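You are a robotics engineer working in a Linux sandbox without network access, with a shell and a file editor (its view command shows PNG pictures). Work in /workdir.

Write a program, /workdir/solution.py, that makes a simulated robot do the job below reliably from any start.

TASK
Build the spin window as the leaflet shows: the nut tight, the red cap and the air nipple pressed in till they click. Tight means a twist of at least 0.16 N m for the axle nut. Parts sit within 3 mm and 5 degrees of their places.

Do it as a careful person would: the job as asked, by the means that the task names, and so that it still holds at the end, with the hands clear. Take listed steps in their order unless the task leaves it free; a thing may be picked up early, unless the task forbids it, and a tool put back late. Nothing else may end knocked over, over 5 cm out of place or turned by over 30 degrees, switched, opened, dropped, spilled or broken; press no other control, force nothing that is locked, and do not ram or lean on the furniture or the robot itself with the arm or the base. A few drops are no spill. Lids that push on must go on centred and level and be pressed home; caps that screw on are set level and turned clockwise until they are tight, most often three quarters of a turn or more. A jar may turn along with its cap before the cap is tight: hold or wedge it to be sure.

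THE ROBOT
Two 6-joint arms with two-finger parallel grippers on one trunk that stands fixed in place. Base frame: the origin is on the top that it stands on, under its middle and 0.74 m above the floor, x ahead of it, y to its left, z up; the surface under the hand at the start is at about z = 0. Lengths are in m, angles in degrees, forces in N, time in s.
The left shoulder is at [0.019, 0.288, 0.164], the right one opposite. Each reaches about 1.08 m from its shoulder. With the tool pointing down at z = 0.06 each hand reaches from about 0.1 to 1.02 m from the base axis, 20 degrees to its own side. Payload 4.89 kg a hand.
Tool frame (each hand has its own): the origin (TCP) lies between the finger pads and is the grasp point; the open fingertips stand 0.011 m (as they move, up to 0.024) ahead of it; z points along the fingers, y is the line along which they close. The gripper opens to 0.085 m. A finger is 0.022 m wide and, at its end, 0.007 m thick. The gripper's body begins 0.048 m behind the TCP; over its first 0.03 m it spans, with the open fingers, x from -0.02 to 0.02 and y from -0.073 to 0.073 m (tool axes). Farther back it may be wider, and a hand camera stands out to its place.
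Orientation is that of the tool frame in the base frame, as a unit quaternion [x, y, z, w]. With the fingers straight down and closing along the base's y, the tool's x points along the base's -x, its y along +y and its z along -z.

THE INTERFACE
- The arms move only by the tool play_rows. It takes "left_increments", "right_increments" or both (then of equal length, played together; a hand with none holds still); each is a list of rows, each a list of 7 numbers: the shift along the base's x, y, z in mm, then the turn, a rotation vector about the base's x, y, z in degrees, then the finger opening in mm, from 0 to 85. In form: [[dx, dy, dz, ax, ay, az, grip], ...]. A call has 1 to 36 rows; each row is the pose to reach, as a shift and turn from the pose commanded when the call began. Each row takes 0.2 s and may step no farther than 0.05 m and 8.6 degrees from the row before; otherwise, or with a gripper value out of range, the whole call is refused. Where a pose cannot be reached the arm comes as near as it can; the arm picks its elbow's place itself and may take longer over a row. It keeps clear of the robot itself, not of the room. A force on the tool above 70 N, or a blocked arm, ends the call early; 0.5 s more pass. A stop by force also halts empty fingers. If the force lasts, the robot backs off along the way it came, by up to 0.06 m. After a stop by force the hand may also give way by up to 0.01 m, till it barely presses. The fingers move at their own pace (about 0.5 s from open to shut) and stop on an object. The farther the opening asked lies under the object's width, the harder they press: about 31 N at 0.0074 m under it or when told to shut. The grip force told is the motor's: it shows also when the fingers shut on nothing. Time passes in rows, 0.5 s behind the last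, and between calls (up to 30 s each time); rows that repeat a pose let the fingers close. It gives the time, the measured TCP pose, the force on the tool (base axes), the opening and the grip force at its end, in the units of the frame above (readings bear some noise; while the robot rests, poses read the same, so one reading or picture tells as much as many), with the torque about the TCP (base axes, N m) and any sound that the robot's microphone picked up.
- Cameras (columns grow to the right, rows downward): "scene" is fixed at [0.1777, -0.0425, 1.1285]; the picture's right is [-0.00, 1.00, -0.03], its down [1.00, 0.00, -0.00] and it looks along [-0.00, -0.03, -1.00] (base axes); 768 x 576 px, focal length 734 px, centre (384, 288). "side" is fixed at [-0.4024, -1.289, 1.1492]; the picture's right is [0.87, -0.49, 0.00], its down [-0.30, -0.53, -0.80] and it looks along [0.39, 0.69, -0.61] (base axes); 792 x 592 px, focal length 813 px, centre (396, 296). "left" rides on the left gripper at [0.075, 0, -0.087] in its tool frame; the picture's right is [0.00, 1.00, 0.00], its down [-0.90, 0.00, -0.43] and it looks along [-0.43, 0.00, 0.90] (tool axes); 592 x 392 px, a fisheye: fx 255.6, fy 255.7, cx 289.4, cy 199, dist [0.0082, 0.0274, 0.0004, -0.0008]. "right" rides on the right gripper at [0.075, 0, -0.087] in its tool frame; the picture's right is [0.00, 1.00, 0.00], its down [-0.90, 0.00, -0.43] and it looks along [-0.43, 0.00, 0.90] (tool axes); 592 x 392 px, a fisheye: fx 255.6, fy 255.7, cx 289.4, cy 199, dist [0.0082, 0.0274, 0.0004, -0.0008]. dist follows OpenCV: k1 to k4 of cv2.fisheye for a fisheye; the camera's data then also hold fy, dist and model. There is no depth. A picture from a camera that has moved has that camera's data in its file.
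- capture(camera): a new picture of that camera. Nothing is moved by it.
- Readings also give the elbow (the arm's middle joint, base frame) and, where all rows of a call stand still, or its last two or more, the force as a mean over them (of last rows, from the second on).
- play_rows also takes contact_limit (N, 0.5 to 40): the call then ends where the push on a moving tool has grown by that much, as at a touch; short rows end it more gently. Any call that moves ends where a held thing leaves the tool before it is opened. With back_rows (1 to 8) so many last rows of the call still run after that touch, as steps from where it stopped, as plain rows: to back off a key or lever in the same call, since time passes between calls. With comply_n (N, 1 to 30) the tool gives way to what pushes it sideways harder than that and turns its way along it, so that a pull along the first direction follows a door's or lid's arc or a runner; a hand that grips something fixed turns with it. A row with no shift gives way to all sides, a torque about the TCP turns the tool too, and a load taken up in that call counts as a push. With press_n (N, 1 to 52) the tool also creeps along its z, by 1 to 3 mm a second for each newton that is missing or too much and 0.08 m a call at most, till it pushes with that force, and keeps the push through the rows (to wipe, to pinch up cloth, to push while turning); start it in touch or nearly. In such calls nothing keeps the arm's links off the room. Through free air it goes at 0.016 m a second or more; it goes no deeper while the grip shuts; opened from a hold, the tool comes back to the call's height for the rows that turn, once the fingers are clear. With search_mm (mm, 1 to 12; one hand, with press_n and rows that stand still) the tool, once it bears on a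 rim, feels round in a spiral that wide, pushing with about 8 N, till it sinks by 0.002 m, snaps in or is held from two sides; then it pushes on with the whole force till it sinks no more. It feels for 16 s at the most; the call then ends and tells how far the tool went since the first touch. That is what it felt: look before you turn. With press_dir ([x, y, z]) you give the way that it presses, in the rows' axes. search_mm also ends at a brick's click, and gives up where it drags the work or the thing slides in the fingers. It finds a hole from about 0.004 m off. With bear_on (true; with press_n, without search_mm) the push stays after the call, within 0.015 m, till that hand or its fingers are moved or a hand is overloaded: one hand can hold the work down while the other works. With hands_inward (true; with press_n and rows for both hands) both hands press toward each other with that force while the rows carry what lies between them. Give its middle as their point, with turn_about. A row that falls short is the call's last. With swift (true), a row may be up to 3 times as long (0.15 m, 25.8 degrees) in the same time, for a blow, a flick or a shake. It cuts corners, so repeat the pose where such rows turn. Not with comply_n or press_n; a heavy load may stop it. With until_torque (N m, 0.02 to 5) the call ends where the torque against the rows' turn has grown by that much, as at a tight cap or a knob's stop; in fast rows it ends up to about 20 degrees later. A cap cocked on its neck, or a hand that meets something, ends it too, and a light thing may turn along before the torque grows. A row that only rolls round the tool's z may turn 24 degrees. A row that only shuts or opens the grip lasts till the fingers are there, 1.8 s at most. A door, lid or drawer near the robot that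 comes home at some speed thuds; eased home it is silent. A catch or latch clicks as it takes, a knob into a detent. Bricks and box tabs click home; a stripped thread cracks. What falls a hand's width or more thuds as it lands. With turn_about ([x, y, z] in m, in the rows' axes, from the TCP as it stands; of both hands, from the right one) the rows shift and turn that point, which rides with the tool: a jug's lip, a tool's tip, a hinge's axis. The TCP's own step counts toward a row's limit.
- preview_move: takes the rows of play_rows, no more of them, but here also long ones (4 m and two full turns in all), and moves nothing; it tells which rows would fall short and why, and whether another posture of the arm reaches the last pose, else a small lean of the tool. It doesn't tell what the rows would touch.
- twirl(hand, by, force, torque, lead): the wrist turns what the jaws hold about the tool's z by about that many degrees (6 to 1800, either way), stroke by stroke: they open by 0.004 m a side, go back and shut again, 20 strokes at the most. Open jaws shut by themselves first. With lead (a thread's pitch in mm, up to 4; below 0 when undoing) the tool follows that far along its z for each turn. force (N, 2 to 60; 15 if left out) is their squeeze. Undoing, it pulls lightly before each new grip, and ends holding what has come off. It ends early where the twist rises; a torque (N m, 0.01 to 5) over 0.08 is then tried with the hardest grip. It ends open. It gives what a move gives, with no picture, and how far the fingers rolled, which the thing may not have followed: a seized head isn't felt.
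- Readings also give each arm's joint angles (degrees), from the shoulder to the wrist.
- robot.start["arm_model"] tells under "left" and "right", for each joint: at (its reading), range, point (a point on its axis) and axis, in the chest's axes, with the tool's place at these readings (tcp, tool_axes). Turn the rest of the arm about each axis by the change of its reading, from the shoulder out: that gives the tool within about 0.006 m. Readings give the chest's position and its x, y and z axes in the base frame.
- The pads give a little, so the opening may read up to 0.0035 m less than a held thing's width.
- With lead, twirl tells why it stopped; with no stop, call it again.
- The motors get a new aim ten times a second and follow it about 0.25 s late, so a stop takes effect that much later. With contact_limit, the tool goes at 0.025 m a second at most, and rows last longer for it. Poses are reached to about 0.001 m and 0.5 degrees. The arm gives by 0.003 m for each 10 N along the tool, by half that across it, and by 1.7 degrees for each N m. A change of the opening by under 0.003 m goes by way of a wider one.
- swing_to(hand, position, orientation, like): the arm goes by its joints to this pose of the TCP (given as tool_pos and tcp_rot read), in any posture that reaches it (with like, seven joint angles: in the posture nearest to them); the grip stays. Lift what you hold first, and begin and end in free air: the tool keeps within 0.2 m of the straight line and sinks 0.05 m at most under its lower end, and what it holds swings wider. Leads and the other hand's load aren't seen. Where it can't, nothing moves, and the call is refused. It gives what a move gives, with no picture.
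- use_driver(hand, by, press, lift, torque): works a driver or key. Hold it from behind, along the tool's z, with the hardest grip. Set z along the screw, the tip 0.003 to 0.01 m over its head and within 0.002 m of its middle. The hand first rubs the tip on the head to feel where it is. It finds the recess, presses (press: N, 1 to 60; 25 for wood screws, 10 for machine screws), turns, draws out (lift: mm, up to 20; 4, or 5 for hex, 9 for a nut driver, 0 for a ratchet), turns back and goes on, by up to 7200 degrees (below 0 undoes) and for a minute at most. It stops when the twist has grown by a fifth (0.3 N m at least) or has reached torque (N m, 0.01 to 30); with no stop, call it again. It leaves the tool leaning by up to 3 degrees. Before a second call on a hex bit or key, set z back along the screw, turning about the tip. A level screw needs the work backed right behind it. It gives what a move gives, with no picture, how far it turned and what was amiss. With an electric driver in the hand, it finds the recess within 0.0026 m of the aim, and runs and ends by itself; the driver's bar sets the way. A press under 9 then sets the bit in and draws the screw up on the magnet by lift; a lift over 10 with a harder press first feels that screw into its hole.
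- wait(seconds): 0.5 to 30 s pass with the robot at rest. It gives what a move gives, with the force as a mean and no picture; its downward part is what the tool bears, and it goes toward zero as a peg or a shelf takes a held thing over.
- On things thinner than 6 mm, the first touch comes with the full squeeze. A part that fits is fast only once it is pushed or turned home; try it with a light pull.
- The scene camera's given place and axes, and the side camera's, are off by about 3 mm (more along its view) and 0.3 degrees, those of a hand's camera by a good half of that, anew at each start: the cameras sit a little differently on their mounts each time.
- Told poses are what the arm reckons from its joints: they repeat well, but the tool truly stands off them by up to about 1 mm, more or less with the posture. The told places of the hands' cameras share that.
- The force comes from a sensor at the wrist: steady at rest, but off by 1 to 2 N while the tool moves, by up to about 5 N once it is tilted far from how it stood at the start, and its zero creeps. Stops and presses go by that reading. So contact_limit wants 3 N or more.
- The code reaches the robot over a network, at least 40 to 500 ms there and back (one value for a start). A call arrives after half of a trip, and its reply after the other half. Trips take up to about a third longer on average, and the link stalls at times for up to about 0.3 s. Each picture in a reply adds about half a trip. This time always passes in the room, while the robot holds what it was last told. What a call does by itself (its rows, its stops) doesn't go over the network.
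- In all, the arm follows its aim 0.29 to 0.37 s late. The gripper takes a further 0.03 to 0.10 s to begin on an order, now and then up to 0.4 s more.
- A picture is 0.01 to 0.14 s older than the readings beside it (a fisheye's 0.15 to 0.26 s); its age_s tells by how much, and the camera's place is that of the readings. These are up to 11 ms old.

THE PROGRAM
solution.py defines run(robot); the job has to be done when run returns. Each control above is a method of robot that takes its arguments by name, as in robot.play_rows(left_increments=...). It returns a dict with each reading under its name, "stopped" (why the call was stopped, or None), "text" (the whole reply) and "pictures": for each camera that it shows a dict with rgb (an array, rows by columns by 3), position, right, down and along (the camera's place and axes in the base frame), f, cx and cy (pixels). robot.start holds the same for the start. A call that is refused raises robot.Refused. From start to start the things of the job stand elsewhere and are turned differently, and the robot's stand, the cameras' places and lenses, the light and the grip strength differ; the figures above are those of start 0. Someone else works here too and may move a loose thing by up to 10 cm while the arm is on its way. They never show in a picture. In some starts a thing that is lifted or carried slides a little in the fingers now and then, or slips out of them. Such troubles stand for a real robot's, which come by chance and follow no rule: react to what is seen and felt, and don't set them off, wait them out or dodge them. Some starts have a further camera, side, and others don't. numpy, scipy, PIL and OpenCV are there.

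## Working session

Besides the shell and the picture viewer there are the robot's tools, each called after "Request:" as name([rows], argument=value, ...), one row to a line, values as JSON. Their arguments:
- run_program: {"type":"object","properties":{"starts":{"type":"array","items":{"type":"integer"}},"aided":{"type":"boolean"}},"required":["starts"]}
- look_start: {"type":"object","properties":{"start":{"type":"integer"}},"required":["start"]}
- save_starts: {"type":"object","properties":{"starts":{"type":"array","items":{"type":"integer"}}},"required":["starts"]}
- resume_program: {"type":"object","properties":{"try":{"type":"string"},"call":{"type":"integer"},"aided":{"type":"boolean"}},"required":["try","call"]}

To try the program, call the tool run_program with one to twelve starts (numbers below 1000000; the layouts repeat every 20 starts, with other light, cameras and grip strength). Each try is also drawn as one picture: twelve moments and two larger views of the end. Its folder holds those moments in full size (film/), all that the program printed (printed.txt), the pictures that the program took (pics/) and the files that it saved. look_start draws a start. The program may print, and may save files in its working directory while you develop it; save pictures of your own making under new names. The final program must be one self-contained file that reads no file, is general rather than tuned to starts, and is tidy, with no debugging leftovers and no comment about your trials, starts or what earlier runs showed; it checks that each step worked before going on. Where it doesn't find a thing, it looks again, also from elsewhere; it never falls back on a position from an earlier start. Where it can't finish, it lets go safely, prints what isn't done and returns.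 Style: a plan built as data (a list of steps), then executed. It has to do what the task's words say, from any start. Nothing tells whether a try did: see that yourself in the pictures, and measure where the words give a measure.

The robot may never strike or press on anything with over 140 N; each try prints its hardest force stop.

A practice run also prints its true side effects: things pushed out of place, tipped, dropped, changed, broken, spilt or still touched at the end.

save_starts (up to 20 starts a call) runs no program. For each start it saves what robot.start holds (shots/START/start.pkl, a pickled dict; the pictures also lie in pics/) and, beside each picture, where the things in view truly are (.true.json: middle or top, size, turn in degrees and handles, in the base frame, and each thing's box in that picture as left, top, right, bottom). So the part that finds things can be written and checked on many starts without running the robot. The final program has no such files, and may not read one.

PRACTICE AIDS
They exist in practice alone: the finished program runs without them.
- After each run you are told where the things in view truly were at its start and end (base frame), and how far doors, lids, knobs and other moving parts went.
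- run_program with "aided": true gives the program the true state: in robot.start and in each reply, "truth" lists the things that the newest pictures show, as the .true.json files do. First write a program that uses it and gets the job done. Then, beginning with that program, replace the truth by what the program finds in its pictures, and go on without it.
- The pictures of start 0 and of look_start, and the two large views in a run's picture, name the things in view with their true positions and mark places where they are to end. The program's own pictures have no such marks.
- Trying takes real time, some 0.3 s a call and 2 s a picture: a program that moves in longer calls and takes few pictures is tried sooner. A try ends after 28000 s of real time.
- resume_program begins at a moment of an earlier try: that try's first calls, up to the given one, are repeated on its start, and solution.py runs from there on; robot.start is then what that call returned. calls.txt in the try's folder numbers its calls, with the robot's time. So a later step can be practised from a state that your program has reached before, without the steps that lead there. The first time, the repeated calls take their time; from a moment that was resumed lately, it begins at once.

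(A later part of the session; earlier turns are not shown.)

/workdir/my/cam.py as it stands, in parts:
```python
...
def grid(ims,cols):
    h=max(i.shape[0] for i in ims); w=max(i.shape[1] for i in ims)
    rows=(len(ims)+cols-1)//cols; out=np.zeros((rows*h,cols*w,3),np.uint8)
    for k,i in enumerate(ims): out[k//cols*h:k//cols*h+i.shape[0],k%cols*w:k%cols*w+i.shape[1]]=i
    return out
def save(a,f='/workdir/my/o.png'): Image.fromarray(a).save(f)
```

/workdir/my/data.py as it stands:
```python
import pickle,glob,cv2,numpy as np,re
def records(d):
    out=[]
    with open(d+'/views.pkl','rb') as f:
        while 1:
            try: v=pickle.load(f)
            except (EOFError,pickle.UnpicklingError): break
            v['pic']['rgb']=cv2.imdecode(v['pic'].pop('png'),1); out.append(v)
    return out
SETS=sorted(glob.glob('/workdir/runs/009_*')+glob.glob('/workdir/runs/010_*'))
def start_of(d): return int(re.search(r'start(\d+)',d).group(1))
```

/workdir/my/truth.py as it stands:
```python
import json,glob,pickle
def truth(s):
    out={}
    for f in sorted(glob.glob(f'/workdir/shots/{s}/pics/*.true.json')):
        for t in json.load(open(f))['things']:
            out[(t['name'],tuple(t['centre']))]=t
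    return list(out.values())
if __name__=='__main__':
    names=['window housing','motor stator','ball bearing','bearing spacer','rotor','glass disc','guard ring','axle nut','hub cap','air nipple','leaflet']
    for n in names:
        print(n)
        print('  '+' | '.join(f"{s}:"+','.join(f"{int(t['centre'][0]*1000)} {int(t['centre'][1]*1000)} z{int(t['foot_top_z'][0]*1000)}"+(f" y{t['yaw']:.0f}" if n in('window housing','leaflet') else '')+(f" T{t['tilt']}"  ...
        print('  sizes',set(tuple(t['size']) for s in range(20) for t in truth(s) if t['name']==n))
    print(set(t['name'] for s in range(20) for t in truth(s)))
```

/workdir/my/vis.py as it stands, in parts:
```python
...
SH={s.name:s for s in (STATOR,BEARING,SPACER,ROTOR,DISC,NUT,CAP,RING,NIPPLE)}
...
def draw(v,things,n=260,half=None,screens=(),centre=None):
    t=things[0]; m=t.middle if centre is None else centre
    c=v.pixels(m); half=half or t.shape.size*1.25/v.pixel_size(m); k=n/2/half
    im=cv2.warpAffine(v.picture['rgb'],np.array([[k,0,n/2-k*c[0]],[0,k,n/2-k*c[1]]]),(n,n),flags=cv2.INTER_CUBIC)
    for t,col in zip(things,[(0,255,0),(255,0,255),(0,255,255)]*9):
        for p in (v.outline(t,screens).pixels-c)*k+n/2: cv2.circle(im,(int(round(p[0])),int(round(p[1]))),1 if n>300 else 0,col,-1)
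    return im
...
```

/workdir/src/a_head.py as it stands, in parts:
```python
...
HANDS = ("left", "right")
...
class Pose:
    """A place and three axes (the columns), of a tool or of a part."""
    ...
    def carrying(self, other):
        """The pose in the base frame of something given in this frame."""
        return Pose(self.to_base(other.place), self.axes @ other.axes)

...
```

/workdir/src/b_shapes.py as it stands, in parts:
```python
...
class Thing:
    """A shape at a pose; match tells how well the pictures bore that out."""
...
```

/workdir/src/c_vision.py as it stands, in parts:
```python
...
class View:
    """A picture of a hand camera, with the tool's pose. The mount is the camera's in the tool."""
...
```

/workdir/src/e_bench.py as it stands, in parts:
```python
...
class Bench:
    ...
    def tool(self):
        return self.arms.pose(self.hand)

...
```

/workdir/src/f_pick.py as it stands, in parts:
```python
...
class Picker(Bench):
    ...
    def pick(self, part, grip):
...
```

Request:
run_program(starts=[43,41], aided=true)

```text
start 43: the program ran to its end; ended at 757 s after 484 calls; force stops 0; side effects: none; picture: runs/011_start43/film.png
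truly, at the start (base frame, m): window housing middle [0.334, -0.104, 0.036], turned -94.0 degrees; motor stator middle [0.393, 0.196, 0.015], turned -104.0 degrees; ball bearing middle [0.288, 0.078, 0.018], turned -93.0 degrees; bearing spacer middle [0.358, 0.074, 0.02], turned -93.0 degrees; ball bearing middle [0.291, 0.141, 0.018], turned -93.0 degrees; rotor middle [0.139, 0.14, 0.027], turned -59.0 degrees; glass disc middle [0.388, -0.293, 0.022], turned -89.0 degrees; guard ring middle [0.371, -0.496, 0.02], turned -96.0 degrees; axle nut middle [0.276, -0.249, 0.024], turned -108.0 degrees; hub cap middle [0.463, -0.108, 0.009], turned 135.0 degrees; air nipple middle [0.217, -0.102, 0.021], turned 23.0 degrees; blue t-shirt middle [0.619, -0.493, 0.044], its own corners (two of the hem, then the upper outer ends) [[0.618, -0.37, 0.002], [0.626, -0.512, 0.001], [0.523, -0.391, 0.001], [0.676, -0.421, 0.001]], the middle of its top edge [0.585, -0.629, 0.005], 13% lying open; leaflet middle [0.638, -0.068, 0.133], turned -94.0 degrees; motor board middle [0.361, 0.134, 0.011], turned -93.0 degrees; grey t-shirt middle [0.614, 0.302, 0.054], its own corners (two of the hem, then the upper outer ends) [[0.585, 0.214, 0.002], [0.603, 0.262, 0.001], [0.675, 0.199, 0.017], [0.657, 0.23, 0.005]], the middle of its top edge [0.619, 0.332, 0.098], 10% lying open; glass board middle [0.339, -0.371, 0.01], turned -89.0 degrees
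truly, at the end (base frame, m): window housing middle [0.334, -0.104, 0.036], turned -94.0 degrees; motor stator middle [0.335, -0.084, 0.019], turned 96.0 degrees; ball bearing middle [0.335, -0.084, 0.032], turned -78.0 degrees; bearing spacer middle [0.335, -0.084, 0.042], turned -77.0 degrees; ball bearing middle [0.335, -0.084, 0.052], turned -131.0 degrees; rotor middle [0.335, -0.084, 0.04], turned -39.0 degrees; glass disc middle [0.335, -0.084, 0.066], turned -99.0 degrees; guard ring middle [0.335, -0.084, 0.054], turned 129.0 degrees; axle nut middle [0.335, -0.084, 0.072], turned 169.0 degrees; hub cap middle [0.335, -0.084, 0.087], turned 90.0 degrees; air nipple middle [0.329, -0.178, 0.041], turned 98.0 degrees; glass board middle [0.339, -0.371, 0.01], turned -89.0 degrees; leaflet middle [0.638, -0.068, 0.133], turned -94.0 degrees; motor board middle [0.361, 0.134, 0.011], turned -93.0 degrees; blue t-shirt middle [0.619, -0.493, 0.044], its own corners (two of the hem, then the upper outer ends) [[0.618, -0.37, 0.002], [0.626, -0.512, 0.001], [0.523, -0.391, 0.001], [0.676, -0.421, 0.001]], the middle of its top edge [0.585, -0.629, 0.005], 13% lying open
The spin window is built.

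start 41: the program ran to its end; ended at 631 s after 438 calls; force stops 0; side effects: none; picture: runs/011_start41/film.png
truly, at the start (base frame, m): window housing middle [0.168, -0.132, 0.036], turned -174.0 degrees; motor stator middle [0.407, 0.099, 0.015], turned 178.0 degrees; ball bearing middle [0.235, 0.025, 0.018], turned -90.0 degrees; bearing spacer middle [0.305, 0.025, 0.02], turned -90.0 degrees; ball bearing middle [0.235, 0.088, 0.018], turned -90.0 degrees; rotor middle [0.281, 0.203, 0.032], turned 30.0 degrees; glass disc middle [0.371, -0.236, 0.011], turned -149.0 degrees; guard ring middle [0.363, -0.563, 0.019], turned -9.0 degrees; axle nut middle [0.404, -0.438, 0.024], turned 124.0 degrees; hub cap middle [0.151, -0.269, 0.009], turned 16.0 degrees; air nipple middle [0.178, 0.128, 0.021], turned 95.0 degrees; leaflet middle [0.574, -0.109, 0.133], turned -93.0 degrees; blue t-shirt middle [0.569, -0.543, 0.044], its own corners (two of the hem, then the upper outer ends) [[0.568, -0.42, 0.002], [0.576, -0.562, 0.001], [0.473, -0.441, 0.001], [0.626, -0.471, 0.001]], the middle of its top edge [0.535, -0.679, 0.005], 13% lying open; grey t-shirt middle [0.564, 0.252, 0.054], its own corners (two of the hem, then the upper outer ends) [[0.535, 0.164, 0.002], [0.553, 0.212, 0.001], [0.625, 0.149, 0.017], [0.607, 0.18, 0.005]], the middle of its top edge [0.569, 0.282, 0.098], 10% lying open; setting block middle [0.492, -0.035, 0.767], turned -90.0 degrees; motor board middle [0.305, 0.085, 0.011], turned -90.0 degrees
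truly, at the end (base frame, m): window housing middle [0.169, -0.133, 0.036], turned -174.0 degrees; motor stator middle [0.189, -0.131, 0.019], turned -152.0 degrees; ball bearing middle [0.188, -0.131, 0.052], turned -75.0 degrees; bearing spacer middle [0.188, -0.131, 0.042], turned -75.0 degrees; ball bearing middle [0.188, -0.131, 0.032], turned -75.0 degrees; rotor middle [0.188, -0.131, 0.04], turned 26.0 degrees; glass disc middle [0.188, -0.131, 0.066], turned -154.0 degrees; guard ring middle [0.189, -0.131, 0.054], turned -39.0 degrees; axle nut middle [0.189, -0.131, 0.073], turned 87.0 degrees; hub cap middle [0.189, -0.131, 0.087], turned 31.0 degrees; air nipple middle [0.095, -0.141, 0.042], turned -29.0 degrees; motor board middle [0.305, 0.085, 0.011], turned -90.0 degrees; glass board middle [0.305, -0.42, 0.01], turned -90.0 degrees
The spin window is built.
```

```bash
cd /workdir; for s in 43 41; do grep -E 'HELD|SEAT|PRINT|^ *!|real|search_mm' runs/011_start$s/log.txt | sed 's/  */ /g; s/\[ /[/g' | cut -c1-230; done
```

```text
 HELD motor stator was [-0.29 -0.54 28.22] [-0.06 -0.02] m 0.00 firm [-0.38 0. 28.15] [0.06 -0.01] m 0.61 loose [-0.36 0.04 27.82] [0.93 -0.06] m 0.61 col 0.87
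 HELD motor stator was [-0.34 0. 28.15] [-0.01 -0.01] m 0.00 firm [-0.17 0.06 28.12] [0.03 -0.03] m 0.53 loose [-0.08 0.09 27.7 ] [0.72 -0.1 ] m 0.52 col 0.78
 SEAT motor stator [0.2 0.09 -0.07] tilt 0.8 m 0.52 col 0.81
 HELD ball bearing was [0.46 0.44 25.41] [-0.04 0.55] m 0.00 firm [0.48 -0.06 25.43] [-0.02 0.56] m 0.67 loose [-0.07 -0.1 26.14] [0.78 1.13] m 0.68 col 0.37
 HELD ball bearing was [0.48 -0.08 25.43] [-0.02 0.62] m 0.00 firm [0.5 -0.06 25.43] [-0. 0.64] m 0.58 loose [-0.51 -0.26 26.58] [1.76 2.09] m 0.58 col 0.37
 SEAT ball bearing [0.07 0.07 0.24] tilt 0.3 m 0.55 col 0.41
 HELD bearing spacer was [-0.62 -0.07 26.59] [-0.01 0.1 ] m 0.00 firm [-0.46 -0.48 26.59] [-0.01 0.09] m 0.52 loose [-4.32 0.29 32.74] [-0.86 -2.69] m 0.61 col 0.92
 HELD bearing spacer was [-4.3 0.27 32.74] [-0.89 -2.64] m 0.00 firm [-4.39 0.28 32.73] [-0.88 -2.65] m 0.65 loose [-3.97 0.04 31.84] [-0.02 -1.7 ] m 0.65 col 0.90
 HELD bearing spacer was [-4.37 0.25 32.73] [-0.91 -2.58] m 0.00 firm [-4.45 0.32 32.71] [-0.89 -2.58] m 0.66 loose [-3.95 0.42 31.68] [0.34 -3.14] m 0.65 col 0.91
 HELD bearing spacer was [-4.43 0.31 32.72] [-0.92 -2.56] m 0.00 firm [-4.16 1.51 32.72] [-0.94 -2.56] m 0.38 loose [0.79 -0.01 24.13] [-0.05 -0.87] m 0.54 col 0.84
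 HELD bearing spacer was [0.76 -0.01 24.13] [0.04 -0.85] m 0.00 firm [1.12 -0.35 24.13] [0.03 -0.86] m 0.55 loose [-3.14 0.22 31.2 ] [-1.55 -2.55] m 0.62 col 0.89
 HELD bearing spacer was [-3.13 0.21 31.2 ] [-1.57 -2.53] m 0.00 firm [-3.3 0.93 31.19] [-1.56 -2.54] m 0.44 loose [-1.72 0.21 26.99] [3.61 -1.92] m 0.58 col 0.79
 #194 t=281.4 play l 2x[0.0, 0.0, 0.0, 0.0, 0.0, 0.0, 10.0] {'press_n': 8, 'search_mm': 2.5} -> [336.0, -83.6, 60.9] F [0.1, -0.2, 1.2] Tz -0.01 g 17.7 21.2 the left tool went since the first touch: [-0.0003, 0.0006, -0.0016] stop
 SEAT bearing spacer [0.05 -0.13 0.07] tilt 1.3 m 0.32 col 0.33
 HELD ball bearing was [-0.09 0.3 24.53] [0.29 -0.06] m 0.00 firm [0.15 -0.02 24.56] [0.29 -0.04] m 0.64 loose [-0.69 -0.14 25.7 ] [0.95 1.06] m 0.64 col 0.36
 HELD ball bearing was [0.18 -0.01 24.56] [0.21 -0.07] m 0.00 firm [0.26 -0.06 24.57] [0.22 -0.06] m 0.60 loose [-1.37 -0.2 26.55] [2.53 0.83] m 0.60 col 0.35
 SEAT ball bearing [-0.03 0.05 -0.41] tilt 0.7 m 0.61 col 0.36
 HELD rotor was [-0.01 -0.07 50.84] [-0.07 -0.1 ] m 0.00 firm [-0.01 0.09 50.78] [-0.03 -0.04] m 0.73 loose [0.01 0. 50.52] [0.17 0.09] m 0.73 col 0.72
 HELD rotor was [-0.01 0.07 50.78] [-0.03 -0.02] m 0.00 firm [0.01 0.07 50.76] [-0.06 -0.02] m 0.76 loose [0.04 0.07 50.71] [-0.06 -0.01] m 0.76 col 0.76
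 SEAT rotor [0.04 -0.14 -0.63] tilt 0.1 m 0.77 col 0.64
 HELD glass disc was [-0.27 0.37 29.56] [0.02 -0.13] m 0.00 firm [-0.24 0.11 29.5 ] [-0.05 -0.11] m 0.67 loose [-0.18 0.06 29.26] [-0.58 -0.07] m 0.67 col 0.73
 HELD glass disc was [-0.21 0.1 29.5 ] [-0.11 -0.09] m 0.00 firm [-0.13 0.1 29.49] [-0.13 -0.09] m 0.70 loose [-0.12 0.07 29.36] [-0.38 -0.15] m 0.70 col 0.74
 SEAT glass disc [-0.61 0.05 0.24] tilt 0.7 m 0.73 col 0.75
 HELD axle nut was [-0.13 -0.16 44.68] [0.01 -0.25] m 0.00 firm [0.11 0.16 44.71] [0.01 -0.23] m 0.58 loose [-0.58 -0.21 45.67] [-0.09 0.49] m 0.60 col 0.98
 HELD axle nut was [0.15 0.22 44.71] [-0.04 -0.31] m 0.00 firm [0.24 0.21 44.7 ] [-0.07 -0.3 ] m 0.52 loose [1.78 0.36 44.06] [-2.37 -0.51] m 0.53 col 0.97
 SEAT axle nut [-0.24 0.26 0.71] tilt 0.5 m 0.62 col 0.98
 HELD hub cap was [-0.08 0.11 26.44] [-0.07 -0.34] m 0.00 firm [0. 0.19 26.45] [-0.08 -0.34] m 0.68 loose [-0.31 0.15 26.86] [0.04 0.15] m 0.69 col 0.94
 HELD hub cap was [0.03 0.19 26.45] [-0.15 -0.34] m 0.00 firm [0.01 0.21 26.46] [-0.16 -0.34] m 0.67 loose [-0.07 0.17 26.56] [-0.2 -0.11] m 0.68 col 0.94
 #410 t=632.4 play l 2x[0.0, 0.0, 0.0, 0.0, 0.0, 0.0, 28.0] {'press_n': 8, 'search_mm': 2.5} -> [335.8, -83.8, 103.3] F [-0.9, 0.7, -2.7] Tz -0.01 g 35.1 29.3 the left tool went since the first touch: [0.0003, 0.0003, -0.001] hear
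 SEAT hub cap [0.25 0.06 1.32] tilt 0.2 m 0.80 col 0.92
 HELD guard ring was [-0.03 -60.74 40.7 ] [-0.02 0.08] m 0.00 firm [0.2 -60.14 40.87] [0.05 0.04] m 0.79 loose [0.09 -60.36 41.5 ] [-0. 0.45] m 0.79 col 0.85
 HELD guard ring was [0.15 -60.13 40.88] [0.06 0.04] m 0.00 firm [0.14 -60.13 40.98] [0.11 0.08] m 0.75 loose [0.08 -60.35 41.58] [-0.1 0.61] m 0.75 col 0.91
 SEAT guard ring [0.23 0.22 -0.4 ] tilt 0.6 m 0.83 col 0.91
 HELD air nipple was [0.19 -0.03 41.61] [-0.09 0.63] m 0.00 firm [0.12 -0.19 41.59] [-0.1 0.59] m 0.62 loose [1.38 -0.13 39.32] [0.86 0.37] m 0.63 col 0.87
 HELD air nipple was [0.18 -0.17 41.59] [-0.19 0.56] m 0.00 firm [0.07 -0.14 41.59] [-0.14 0.54] m 0.64 loose [0.23 -0.05 40.8 ] [0.64 0.4 ] m 0.65 col 0.86
 SEAT air nipple [0.26 0.01 0.85] tilt 0.6 m 0.68 col 0.73
PRINT The spin window is built.
real 1270.6465232372284 cpu 20.492210078
 HELD motor stator was [0.37 0.11 27.12] [-0.03 -0.36] m 0.00 firm [-0.02 0.08 27.07] [0.02 -0.35] m 0.68 loose [0.26 0.1 26.38] [0.55 -0.39] m 0.69 col 0.83
 HELD motor stator was [-0.02 0.09 27.07] [0.02 -0.36] m 0.00 firm [0.15 0.11 27.05] [0.04 -0.37] m 0.55 loose [0.39 0.22 26.38] [0.53 -0.84] m 0.54 col 0.78
 SEAT motor stator [-0.1 0.28 -0.37] tilt 0.4 m 0.53 col 0.85
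 HELD ball bearing was [0.27 -0.07 24.7 ] [0.49 -0.1 ] m 0.00 firm [0.04 -0.02 24.7 ] [0.5 -0.12] m 0.73 loose [-0.28 0.09 25.06] [1.02 -0.62] m 0.74 col 0.29
 HELD ball bearing was [0.04 -0.08 24.7 ] [0.49 0.02] m 0.00 firm [0.06 -0.01 24.69] [0.51 0.01] m 0.69 loose [-0.14 0.02 24.91] [1.1 -0.13] m 0.70 col 0.29
 SEAT ball bearing [0.04 0.08 -0.06] tilt 0.8 m 0.59 col 0.32
 HELD bearing spacer was [-0.17 -0.08 26.89] [0.24 0.29] m 0.00 firm [0.07 0.29 26.89] [0.24 0.31] m 0.57 loose [2.83 0.06 24.02] [-11.4 -0.53] m 0.66 col 0.93
 HELD bearing spacer was [2.82 0.08 24.03] [-11.37 -0.57] m 0.00 firm [2.71 0.09 24.02] [-11.36 -0.57] m 0.62 loose [1.31 0.12 25.18] [-2.4 -0.3] m 0.81 col 0.89
 HELD bearing spacer was [1.33 0.09 25.18] [-2.46 -0.24] m 0.00 firm [1.32 0.1 25.18] [-2.47 -0.23] m 0.58 loose [2.76 0.01 24.01] [-12.07 0.41] m 0.62 col 0.81
 #164 t=213.1 play l 2x[0.0, 0.0, 0.0, 0.0, 0.0, 0.0, 10.0] {'press_n': 8, 'search_mm': 2.5} -> [187.6, -129.8, 61.6] F [0.3, -0.4, 0.3] Tz 0.01 g 17.9 18.1 the left tool went since the first touch: [-0.0004, 0.0006, -0.0187] stop
 SEAT bearing spacer [-0.16 -0.02 0.23] tilt 1.4 m 0.31 col 0.32
 HELD ball bearing was [-0.26 -0.28 25. ] [-0.41 0.24] m 0.00 firm [-0.16 -0.05 25. ] [-0.39 0.23] m 0.77 loose [-0.47 -0. 25.37] [-0.07 -0.39] m 0.77 col 0.31
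 HELD ball bearing was [-0.13 -0.11 25. ] [-0.46 0.36] m 0.00 firm [-0.1 -0.04 24.99] [-0.43 0.36] m 0.71 loose [-0.37 -0.01 25.28] [0.05 -0.27] m 0.72 col 0.31
 SEAT ball bearing [-0.05 0.01 -0.52] tilt 0.6 m 0.73 col 0.31
 HELD rotor was [0.44 -0.48 50.55] [-0.4 -0.45] m 0.00 firm [0.75 0.29 50.57] [-0.23 -0.43] m 0.81 loose [0.66 0.27 50.5 ] [-0.02 -0.4 ] m 0.81 col 0.55
 HELD rotor was [0.77 0.22 50.57] [-0.25 -0.35] m 0.00 firm [0.69 0.26 50.59] [-0.15 -0.38] m 0.83 loose [0.64 0.28 50.54] [-0.04 -0.41] m 0.83 col 0.57
 SEAT rotor [0.71 -0.3 0.39] tilt 0.3 m 0.84 col 0.43
 HELD glass disc was [-0.01 -0.29 30.3 ] [-0.04 -0.22] m 0.00 firm [1.75 0.59 30.42] [-0.12 -0.21] m 0.50 loose [3.5 0.73 30.4 ] [0.12 0.36] m 0.67 col 0.77
 HELD glass disc was [3.58 0.7 30.39] [-0.03 0.41] m 0.00 firm [3.63 0.6 30.4 ] [-0.04 0.4 ] m 0.71 loose [3.6 0.57 30.4 ] [0.05 0.17] m 0.71 col 0.75
 SEAT glass disc [0.08 0.47 0.53] tilt 1.5 m 0.78 col 0.75
 HELD axle nut was [0.4 -0.7 44.85] [-0.03 0.02] m 0.00 firm [0.99 0.15 44.86] [-0.04 0.03] m 0.09 loose [8.72 1.08 40.66] [-15.51 -1.32] m 0.59 col 0.68
 HELD axle nut was [8.7 1.11 40.66] [-15.48 -1.36] m 0.00 firm [8.71 1.13 40.65] [-15.45 -1.34] m 0.60 loose [8.76 1.08 40.52] [-15.33 -1.19] m 0.59 col 0.85
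 HELD axle nut was [8.68 1.15 40.66] [-15.41 -1.37] m 0.00 firm [8.65 1.15 40.66] [-15.39 -1.37] m 0.57 loose [8.6 1.12 40.67] [-15.24 -1.29] m 0.57 col 0.92
 #285 t=374.1 play r 2x[0.0, 0.0, 0.0, 0.0, 0.0, 0.0, 21.5] {'press_n': 8, 'search_mm': 2.5} -> [184.5, -133.6, 103.3] F [-0.9, 0.1, -0.3] Tz 0.02 g 29.1 26.9 the right tool went since the first touch: [0.0002, 0.0, -0.0002] stopp
 SEAT axle nut [-0.22 -0.1 1.52] tilt 0.7 m 0.78 col 0.97
 HELD hub cap was [0.45 -0.28 25.89] [-0.17 -0.22] m 0.00 firm [0.32 0.05 25.87] [-0.12 -0.2 ] m 0.68 loose [0.23 0. 25.94] [0.17 0.19] m 0.68 col 0.96
 HELD hub cap was [0.33 0.03 25.87] [-0.13 -0.15] m 0.00 firm [0.33 0.08 25.86] [-0.07 -0.14] m 0.67 loose [-0.06 0.06 26.24] [0.61 0. ] m 0.68 col 0.96
 SEAT hub cap [-0.03 -0.15 1.34] tilt 0.3 m 0.82 col 0.95
 HELD guard ring was [0.51 -60.6 40.07] [-0.2 0.07] m 0.00 firm [1.29 -61.3 40.01] [-0.21 0.26] m 0.65 loose [3.42 -60.11 39.73] [-0.34 1.1 ] m 0.87 col 0.89
 HELD guard ring was [3.55 -60.04 39.82] [-0.37 1.02] m 0.00 firm [3.46 -60.08 39.79] [-0.38 1.06] m 0.84 loose [3.46 -60.08 39.78] [-0.39 1.07] m 0.85 col 0.94
 SEAT guard ring [0.27 0.17 -0.07] tilt 0.6 m 0.89 col 0.88
 HELD air nipple was [-0.42 0.42 41.9 ] [-0.05 0.06] m 0.00 firm [0.09 0.67 41.9 ] [-0.01 0.07] m 0.69 loose [-0.43 0.58 42.17] [0.42 0.18] m 0.70 col 0.87
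 HELD air nipple was [0.22 0.63 41.9 ] [-0.19 0.12] m 0.00 firm [0.07 0.62 41.92] [-0.11 0.12] m 0.70 loose [-0.79 0.59 42.7 ] [0.25 0.12] m 0.71 col 0.88
 SEAT air nipple [0.34 0.2 2.72] tilt 1.0 m 0.60 col 0.58
PRINT The spin window is built.
real 1181.0544881820679 cpu 19.179314568
```

```bash
cd /workdir && awk '/>screw_on/,/>release/' runs/011_start41/log.txt | grep -E 'press_n|contact_limit|TRUE' | cut -c1-260; echo; awk '/>snap_in/,/>release/' runs/011_start41/log.txt | grep -E 'play|TRUE|wait' | cut -c1-230
```

```text
(no output)
```

```bash
cd /workdir; awk '/>do axle nut/,/>do hub cap/' runs/011_start41/log.txt | awk '/>carry/,0' | grep -E 'press_n|contact_limit|TRUE axle' | sed 's/0\.0,/0,/g' | cut -c1-330; echo; (awk '/>do hub cap/,/>do guard/' runs/011_start41/log.txt| awk '/>carry/,0' ; awk '/>do air/,0' runs/011_start41/log.txt | awk '/>carry/,0') | grep -E 'play|TRUE (hub|air)|wait' | sed 's/0\.0,/0,/g' | cut -c1-300
```

```text
      TRUE axle nut [184.0, -132.0, 108.0] [0.087, 0.129] tilt 15 yaw 94.0
      TRUE axle nut [187.0, -131.0, 105.0] [0.089, 0.121] tilt 0 yaw 93.0
  #280 t=364.7 play r 1x[-0.1, -0.2, -3.5, -0.1, -0.1, -0, 21.5] {'contact_limit': 4.0} -> [183.4, -134.2, 120.6] F [-0.9, -0.5, -0.5] Tz 0.01 g 29.1 27.6
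      TRUE axle nut [187.0, -131.0, 97.0] [0.081, 0.112] tilt 0 yaw 93.0
  #283 t=367.6 play r 3x[-0.1, -0.2, -5.2, -0.2, -0.1, -0, 21.5] {'contact_limit': 4.0} -> [182.5, -134.5, 115.3] F [-1.0, -0.8, -0.4] Tz 0.01 g 29.1 27.2
  #284 t=369.1 play r 4x[0.9, 0.1, -10.8, 0.4, 0.4, 0.1, 21.5] {'contact_limit': 4.0} -> [184.0, -133.8, 109.9] F [-0.5, -0.1, -0.5] Tz 0.01 g 29.1 27.5 stopped in row 4 (right hand): touch
  #285 t=374.1 play r 2x[0, 0, 0, 0, 0, 0, 21.5] {'press_n': 8, 'search_mm': 2.5} -> [184.5, -133.6, 103.3] F [-0.9, 0.1, -0.3] Tz 0.02 g 29.1 26.9 the right tool went since the first touch: [0.0002, 0, -0.0002] stopped in row 2 (right hand): it sank and bears again, or is held from two sides
  #286 t=375.1 play r 1x[0, 0, 1.2, -0, 0, -0, 21.5] {'contact_limit': 4.0} -> [184.5, -133.6, 103.3] F [-0.5, -0.7, -3.0] Tz 0.01 g 29.1 27.2
      TRUE axle nut [188.0, -131.0, 80.0] [0.064, 0.095] tilt 0 yaw 91.0
  #293 t=387.0 play r 15x[0, 0, 0, -0, -0, -300, 24.5] {'press_n': 3, 'until_torque': 0.12} -> [188.0, -131.4, 102.8] F [7.5, 2.1, 5.9] Tz 0.05 g 28.8 13.3
      TRUE axle nut [188.0, -132.0, 79.0] [0.063, 0.094] tilt 0 yaw 148.0
  #300 t=400.5 play r 15x[0, 0, 0, -0, -0, -300, 24.5] {'press_n': 3, 'until_torque': 0.12} -> [188.6, -131.4, 100.5] F [-5.4, -10.2, 2.9] Tz 0.04 g 28.8 13.9
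      TRUE axle nut [188.0, -132.0, 77.0] [0.062, 0.093] tilt 0 yaw -152.0
  #307 t=414.9 play r 15x[0, 0, 0, -0, -0, -300, 24.5] {'press_n': 3, 'until_torque': 0.12} -> [188.2, -131.4, 99.3] F [-6.5, -6.9, 2.7] Tz 0.05 g 28.8 13.8
      TRUE axle nut [188.0, -132.0, 76.0] [0.061, 0.092] tilt 0 yaw -91.0
  #314 t=428.7 play r 15x[0, 0, 0, -0, -0, -300, 24.5] {'press_n': 3, 'until_torque': 0.12} -> [188.5, -131.1, 97.2] F [-3.6, -10.4, 2.4] Tz 0.06 g 28.8 13.3
      TRUE axle nut [188.0, -131.0, 75.0] [0.06, 0.091] tilt 0 yaw -32.0
  #321 t=444.6 play r 15x[0, 0, 0, -0, -0, -300, 24.5] {'press_n': 3, 'until_torque': 0.12} -> [188.7, -130.5, 97.0] F [-3.7, -7.8, 1.7] Tz 0.07 g 28.8 13.9
      TRUE axle nut [188.0, -131.0, 74.0] [0.059, 0.09] tilt 0 yaw 28.0
  #328 t=458.4 play r 15x[0, 0, 0, -0, -0, -300, 24.5] {'press_n': 3, 'until_torque': 0.12} -> [189.1, -130.8, 97.0] F [-1.2, -1.4, 0.2] Tz -0.06 g 28.8 13.2 stopped in row 12 (right hand): the torque grew by the amount asked
  #333 t=472.9 play r 36x[0, 0, 0, -0, -0, -90, 17.5] {'press_n': 3, 'until_torque': 0.26} -> [191.3, -129.9, 96.9] F [2.3, -9.1, 3.0] Tz 0.14 g 28.8 27.8
      TRUE axle nut [189.0, -131.0, 73.0] [0.058, 0.089] tilt 0 yaw 87.0

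  #355 t=512.1 play l 9x[34.4, 138.3, 76.1, 0.2, 0.1, 15.0, 28.0]  -> [185.4, -130.1, 126.8] F [-0.4, -0.4, -0.9] Tz 0.01 g 35.5 22.0
  #356 t=513.3 wait l   -> [185.4, -130.3, 126.7] F [-0.4, -0.7, -0.7] Tz 0.0 g 35.5 22.0
      TRUE hub cap [185.0, -130, 110.0] [0.101, 0.119] tilt 0 yaw 31.0
  #358 t=514.6 play l 1x[3.3, 0, -5.0, -0, -0, 0, 28.0]  -> [188.6, -130.2, 122.3] F [0.1, 0.1, -0.2] Tz 0.01 g 35.5 21.5
  #359 t=515.6 play l 1x[0.1, -0.1, -1.4, -0, -0, 0, 28.0] {'contact_limit': 4.0} -> [188.6, -130.2, 121.4] F [-0.1, -0.2, -0.9] Tz 0.01 g 35.5 21.6
  #360 t=516.8 wait l   -> [188.6, -130.2, 121.5] F [0.2, 0, -0.6] Tz 0.01 g 35.5 21.8
      TRUE hub cap [189.0, -130, 104.0] [0.095, 0.114] tilt 0 yaw 31.0
  #362 t=518.5 play l 3x[-0.1, -0.3, -5.6, 0.1, -0, 0, 28.0] {'contact_limit': 4.0} -> [188.9, -130.3, 115.2] F [-0.3, 0, -0.6] Tz 0.01 g 35.5 21.1
  #363 t=519.9 play l 3x[-0.4, -0.2, -7.3, 0.1, -0, 0, 28.0] {'contact_limit': 4.0} -> [188.7, -131.2, 107.9] F [0.1, -0.3, 0.0] Tz 0.0 g 35.5 21.8
  #364 t=521.3 play l 3x[0, 0, -6.0, 0, -0, 0, 28.0] {'contact_limit': 4.0} -> [188.7, -131.1, 105.3] F [0, 0.3, 1.1] Tz 0.01 g 35.5 21.8 stopped in row 3 (left hand): touch
  #365 t=523.7 play l 8x[0, 0, 0, 0, 0, 0, 28.0] {'press_n': 12} -> [188.7, -130.9, 104.1] F [-1.4, 3.9, 13.1] Tz -0.01 g 35.5 21.5 heard: snap
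  #366 t=525.5 play l 2x[0, 0, 0, 0, 0, 0, 40.0]  -> [188.7, -130.9, 104.1] F [-0.3, 0.4, -0.1] Tz 0.01 g 40.3 0.2
  #367 t=526.8 play l 2x[0, 0, 0, 0, 0, 0, 28.0]  -> [188.7, -130.9, 104.3] F [0, 0.4, -0.1] Tz 0.03 g 35.5 22.1
  #368 t=527.9 play l 9x[0, 0, 3.0, 0, 0, 0, 28.0] {'contact_limit': 3} -> [188.7, -130.9, 104.3] F [-0.2, 0.3, 0.1] Tz 0.02 g 35.5 21.7 stopped in row 2 (left hand): touch
  #369 t=529.0 wait l   -> [188.7, -130.9, 104.3] F [-0.4, 0.2, -0.2] Tz 0.0 g 35.5 21.9
  #370 t=530.2 play l 2x[0, 0, 0, 0, 0, 0, 43.5]  -> [188.7, -130.9, 104.2] F [-0.5, 0.2, 0.1] Tz 0.01 g 43.5 0.1
  #371 t=531.8 play l 4x[0, 0, 42.2, -0, -0, -0, 43.5]  -> [188.7, -130.9, 146.7] F [0.5, 0.4, -0.8] Tz 0.0 g 43.5 0.0
  #372 t=532.8 play l 1x[-0.4, 0.6, 0, -0.3, -0, -0, 43.5]  -> [188.7, -130.8, 146.6] F [0.7, 0.1, -1.2] Tz 0.0 g 43.5 0.1
  #373 t=533.9 wait l   -> [188.6, -130.8, 146.6] F [0.8, 0, -1.0] Tz 0.0 g 43.5 0.0
      TRUE hub cap [189.0, -131.0, 87.0] [0.078, 0.096] tilt 0 yaw 31.0
  #420 t=608.3 play r 19x[-88.1, -268.0, 84.6, -0, 0, -120.3, 6.5]  -> [91.9, -142.9, 150.9] F [-0.7, -0.2, -0.5] Tz 0.0 g 14.1 23.8
  #421 t=609.5 wait r   -> [92.0, -142.6, 150.9] F [-0.2, -0.4, -0.6] Tz -0.01 g 14.1 23.4
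      TRUE air nipple [95.0, -141.0, 130.0] [0.109, 0.151] tilt 1 yaw -28.0
  #423 t=610.8 play r 1x[0.2, 0.3, -5.0, 0.1, 0.3, 0, 6.5]  -> [92.1, -142.3, 146.5] F [-0.7, -0.1, -0.1] Tz 0.02 g 14.1 24.2
  #424 t=614.4 play r 14x[0.1, -0, -63.6, -0.3, -0.2, -0, 6.5] {'contact_limit': 4.0} -> [92.4, -142.3, 83.0] F [-0.5, -0.1, -0.2] Tz 0.02 g 14.1 23.9
  #425 t=615.5 wait r   -> [92.3, -142.3, 83.0] F [-0.8, -0.3, -0.2] Tz 0.03 g 14.1 24.0
      TRUE air nipple [95.0, -141.0, 62.0] [0.041, 0.083] tilt 1 yaw -29.0
  #427 t=617.3 play r 3x[-0.1, 0.2, -5.1, 0.5, 0.1, 0, 6.5] {'contact_limit': 4.0} -> [92.0, -141.5, 77.4] F [0.1, -0.2, -0.3] Tz 0.01 g 14.1 23.6
  #428 t=618.6 play r 3x[0.2, -0.6, -7.5, -0.1, 0.1, 0, 6.5] {'contact_limit': 4.0} -> [92.1, -142.4, 70.4] F [-0.9, -0.7, -0.5] Tz 0.01 g 14.1 23.4
  #429 t=620.3 play r 4x[0, 0, -9.5, -0, 0, 0, 6.5] {'contact_limit': 4.0} -> [92.2, -142.3, 62.2] F [-0.1, 0.8, -3.3] Tz 0.05 g 14.1 23.6 heard: snap stopped in row 4 (right hand): touch
  #430 t=621.7 play r 2x[0, 0, 0, 0, 0, 0, 18.5]  -> [92.0, -142.5, 63.4] F [-0.9, 0, -0.5] Tz 0.02 g 17.9 0.2
  #431 t=623.1 play r 2x[0, 0, 0, 0, 0, 0, 6.5]  -> [92.0, -142.5, 63.3] F [-0.8, -0.2, -1.1] Tz 0.01 g 14.1 23.7 heard: pop
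  #432 t=624.8 play r 9x[0, 0, 3.0, -0, 0, -0, 6.5] {'contact_limit': 3} -> [92.3, -142.1, 64.3] F [-0.7, 0.2, -0.3] Tz 0.01 g 14.1 23.7 stopped in row 5 (right hand): touch
  #433 t=625.9 wait r   -> [92.2, -142.2, 64.3] F [-0.5, 0, -0.4] Tz -0.01 g 14.1 23.9
  #434 t=627.3 play r 2x[0, 0, 0, 0, 0, 0, 22.1]  -> [92.2, -142.3, 63.4] F [-0.8, -0.2, -1.1] Tz 0.02 g 22.1 0.1
  #435 t=628.9 play r 4x[0, 0, 50.8, -0, 0, -0, 22.1]  -> [92.2, -142.4, 114.8] F [-0.9, 0.1, -0.7] Tz -0.03 g 22.1 0.0
  #436 t=629.9 play r 1x[-0.3, 0.9, 0, -0.3, 0.2, -0, 22.1]  -> [91.7, -141.6, 114.7] F [-1.0, 0.1, -0.2] Tz -0.01 g 22.1 0.1
  #437 t=631.0 wait r   -> [91.8, -141.5, 114.8] F [-1.0, 0.2, -0.3] Tz -0.01 g 22.1 0.0
      TRUE air nipple [95.0, -141.0, 42.0] [0.021, 0.063] tilt 0 yaw -29.0
```

```bash
cd /workdir && grep -A8 -E '^ *#329 ' runs/011_start41/log.txt | sed 's/0\.0,/0,/g' | cut -c1-200; grep -E 'heard|until_t' runs/011_start43/log.txt | sed 's/0\.0,/0,/g' | cut -c1-260; cd my; cat >> vis.py <<'E'
def rviews(d,pick=lambda r:True):
    out=[]
    mk=lambda t:None if t is None else Thing(SH[t[0]],Pose(t[1],t[2]))
    for r in records(d if d.startswith('/') else '/workdir/runs/'+d):
        h=r['hand']
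        if h not in HANDS or not pick(r): continue
        s=r['state']; v=View(r['pic'],r['reading'][h+'_tool_pos'],r['reading'][h+'_finger_gap'],Pose(*s['mount'])); v.tag=r['tag']; v.hand=h; v.truth=r['truth']; v.n=r['n']; v.gap=r['reading'][h+'_finger_gap']
        v.held=mk(s['held']); v.housing=mk(s['housing']); v.fixtures=[mk(t) for t in s['fixtures']]; v.loose=[mk(t) for t in s['loose']]
        v.carried=v.held and Thing(v.held.shape,v.tool.carrying(v.held.pose)); out.append(v)
    return out
def masked(v):
    e=cv2.morphologyEx(v.clear,cv2.MORPH_GRADIENT,np.ones((2,2)))>0; v.picture['rgb']=v.picture['rgb'].copy(); v.picture['rgb'][e]=(255,0,255); return v
E
cat > t11.py <<'E'
from vis import *
V=rviews('011_start43',lambda r:r['tag'].endswith('correction'))
ims=[];c={}
for v in V:
    n=v.held.shape.name; c[n]=c.get(n,0)+1
    if c[n]==1: first=v.held
    if c[n]<=2 and n not in('glass disc','guard ring','rotor'):
        T=Thing(first.shape,v.tool.carrying(first.pose)); ims.append(draw(masked(v),[T],400,half=75))
save(grid(ims,4))
E
python t11.py
```

```text
  #329 t=459.8 play r 2x[0, 0, 0, 0, 0, 0, 37.5]  -> [189.1, -130.8, 97.0] F [-0.4, -0.5, 0.6] Tz -0.01 g 37.6 0.1
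  #330 t=461.8 play r 6x[0, 0, 0, -0.4, 0.8, 123.8, 37.5] {'swift': True} -> [189.0, -130.8, 96.8] F [-0.2, -0.6, -0.1] Tz 0.01 g 37.6 0.1
  #331 t=462.7 play r 1x[1.0, 2.9, 0.2, 0.3, 0.4, -0.3, 37.5]  -> [189.8, -127.7, 96.9] F [-0.9, -0.4, -0.8] Tz 0.02 g 37.6 0.1
  #332 t=464.1 play r 2x[0, 0, 0, 0, 0, 0, 17.5]  -> [188.2, -128.1, 97.3] F [-7.4, -1.6, 1.8] Tz -0.01 g 28.8 28.2
  #333 t=472.9 play r 36x[0, 0, 0, -0, -0, -90, 17.5] {'press_n': 3, 'until_torque': 0.26} -> [191.3, -129.9, 96.9] F [2.3, -9.1, 3.0] Tz 0.14 g 28.8 27.8
  >release
  #334 t=474.7 play r 2x[0, 0, 0, 0, 0, 0, 36.8]  -> [191.3, -130, 96.9] F [-1.0, -0.4, 0.0] Tz 0.0 g 37.1 0.1
  #335 t=476.3 play r 4x[0, 0, 43.5, 0, -0, 0, 36.8]  -> [190.1, -128.0, 140.0] F [-1.0, 0.8, -0.7] Tz -0.01 g 37.1 0.1
  >is_seated axle nut
  #327 t=483.4 play l 15x[0, 0, 0, -0, -0, -300, 24.5] {'press_n': 3, 'until_torque': 0.12} -> [335.8, -84.1, 108.4] F [-1.2, 0.5, 3.1] Tz 0.02 g 29.9 17.6
  #334 t=498.0 play l 15x[0, 0, 0, -0, -0, -300, 24.5] {'press_n': 3, 'until_torque': 0.12} -> [335.7, -84.2, 106.9] F [-0.8, -0.1, 2.5] Tz 0.0 g 29.9 17.1
  #341 t=512.8 play l 15x[0, 0, 0, -0, -0, -300, 24.5] {'press_n': 3, 'until_torque': 0.12} -> [336.0, -84.3, 105.3] F [-0.4, 1.1, 2.4] Tz 0.04 g 29.9 17.8
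  #348 t=527.6 play l 15x[0, 0, 0, -0, -0, -300, 24.5] {'press_n': 3, 'until_torque': 0.12} -> [335.1, -83.9, 103.3] F [-1.0, 1.6, 2.6] Tz 0.03 g 29.9 17.4
  #355 t=542.1 play l 15x[0, 0, 0, -0, -0, -300, 24.5] {'press_n': 3, 'until_torque': 0.12} -> [336.0, -84.1, 101.4] F [-1.7, 1.4, 2.1] Tz 0.04 g 29.9 17.3
  #362 t=556.8 play l 15x[0, 0, 0, -0, -0, -300, 24.5] {'press_n': 3, 'until_torque': 0.12} -> [335.7, -84.1, 100.2] F [-0.5, 0.3, 2.6] Tz 0.0 g 29.9 17.3
  #369 t=571.7 play l 15x[0, 0, 0, -0, -0, -300, 24.5] {'press_n': 3, 'until_torque': 0.12} -> [335.3, -84.2, 97.8] F [-1.0, 0.8, 2.7] Tz 0.04 g 29.9 17.8
  #376 t=583.3 play l 15x[0, 0, 0, -0, -0, -300, 24.5] {'press_n': 3, 'until_torque': 0.12} -> [335.1, -84.1, 97.2] F [-1.3, 0, -0.3] Tz -0.23 g 29.3 15.9 stopped in row 5 (left hand): the torque grew by the amount asked
  #381 t=590.5 play l 36x[0, 0, 0, -0, -0, -90, 17.5] {'press_n': 3, 'until_torque': 0.26} -> [335.3, -83.9, 97.2] F [-0.6, 1.0, -0.1] Tz -0.3 g 28.7 30.0 stopped in row 4 (left hand): the torque grew by the amount asked
  #410 t=632.4 play l 2x[0, 0, 0, 0, 0, 0, 28.0] {'press_n': 8, 'search_mm': 2.5} -> [335.8, -83.8, 103.3] F [-0.9, 0.7, -2.7] Tz -0.01 g 35.1 29.3 the left tool went since the first touch: [0.0003, 0.0003, -0.001] heard: snap stopped in row 2 (left hand): it 
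  #411 t=633.8 play l 3x[0, 0, 5.2, 0, -0, -0, 28.0] {'contact_limit': 4.0} -> [336.0, -83.8, 104.6] F [-0.6, 1.0, 1.9] Tz 0.03 g 35.1 29.4 heard: pop stopped in row 3 (left hand): touch
  #475 t=744.4 play r 4x[0, 0, -9.6, -0, -0, -0, 6.5] {'contact_limit': 4.0} -> [328.9, -178.0, 61.8] F [1.7, 0.4, -0.9] Tz -0.03 g 15.9 24.2 heard: snap stopped in row 4 (right hand): touch
```

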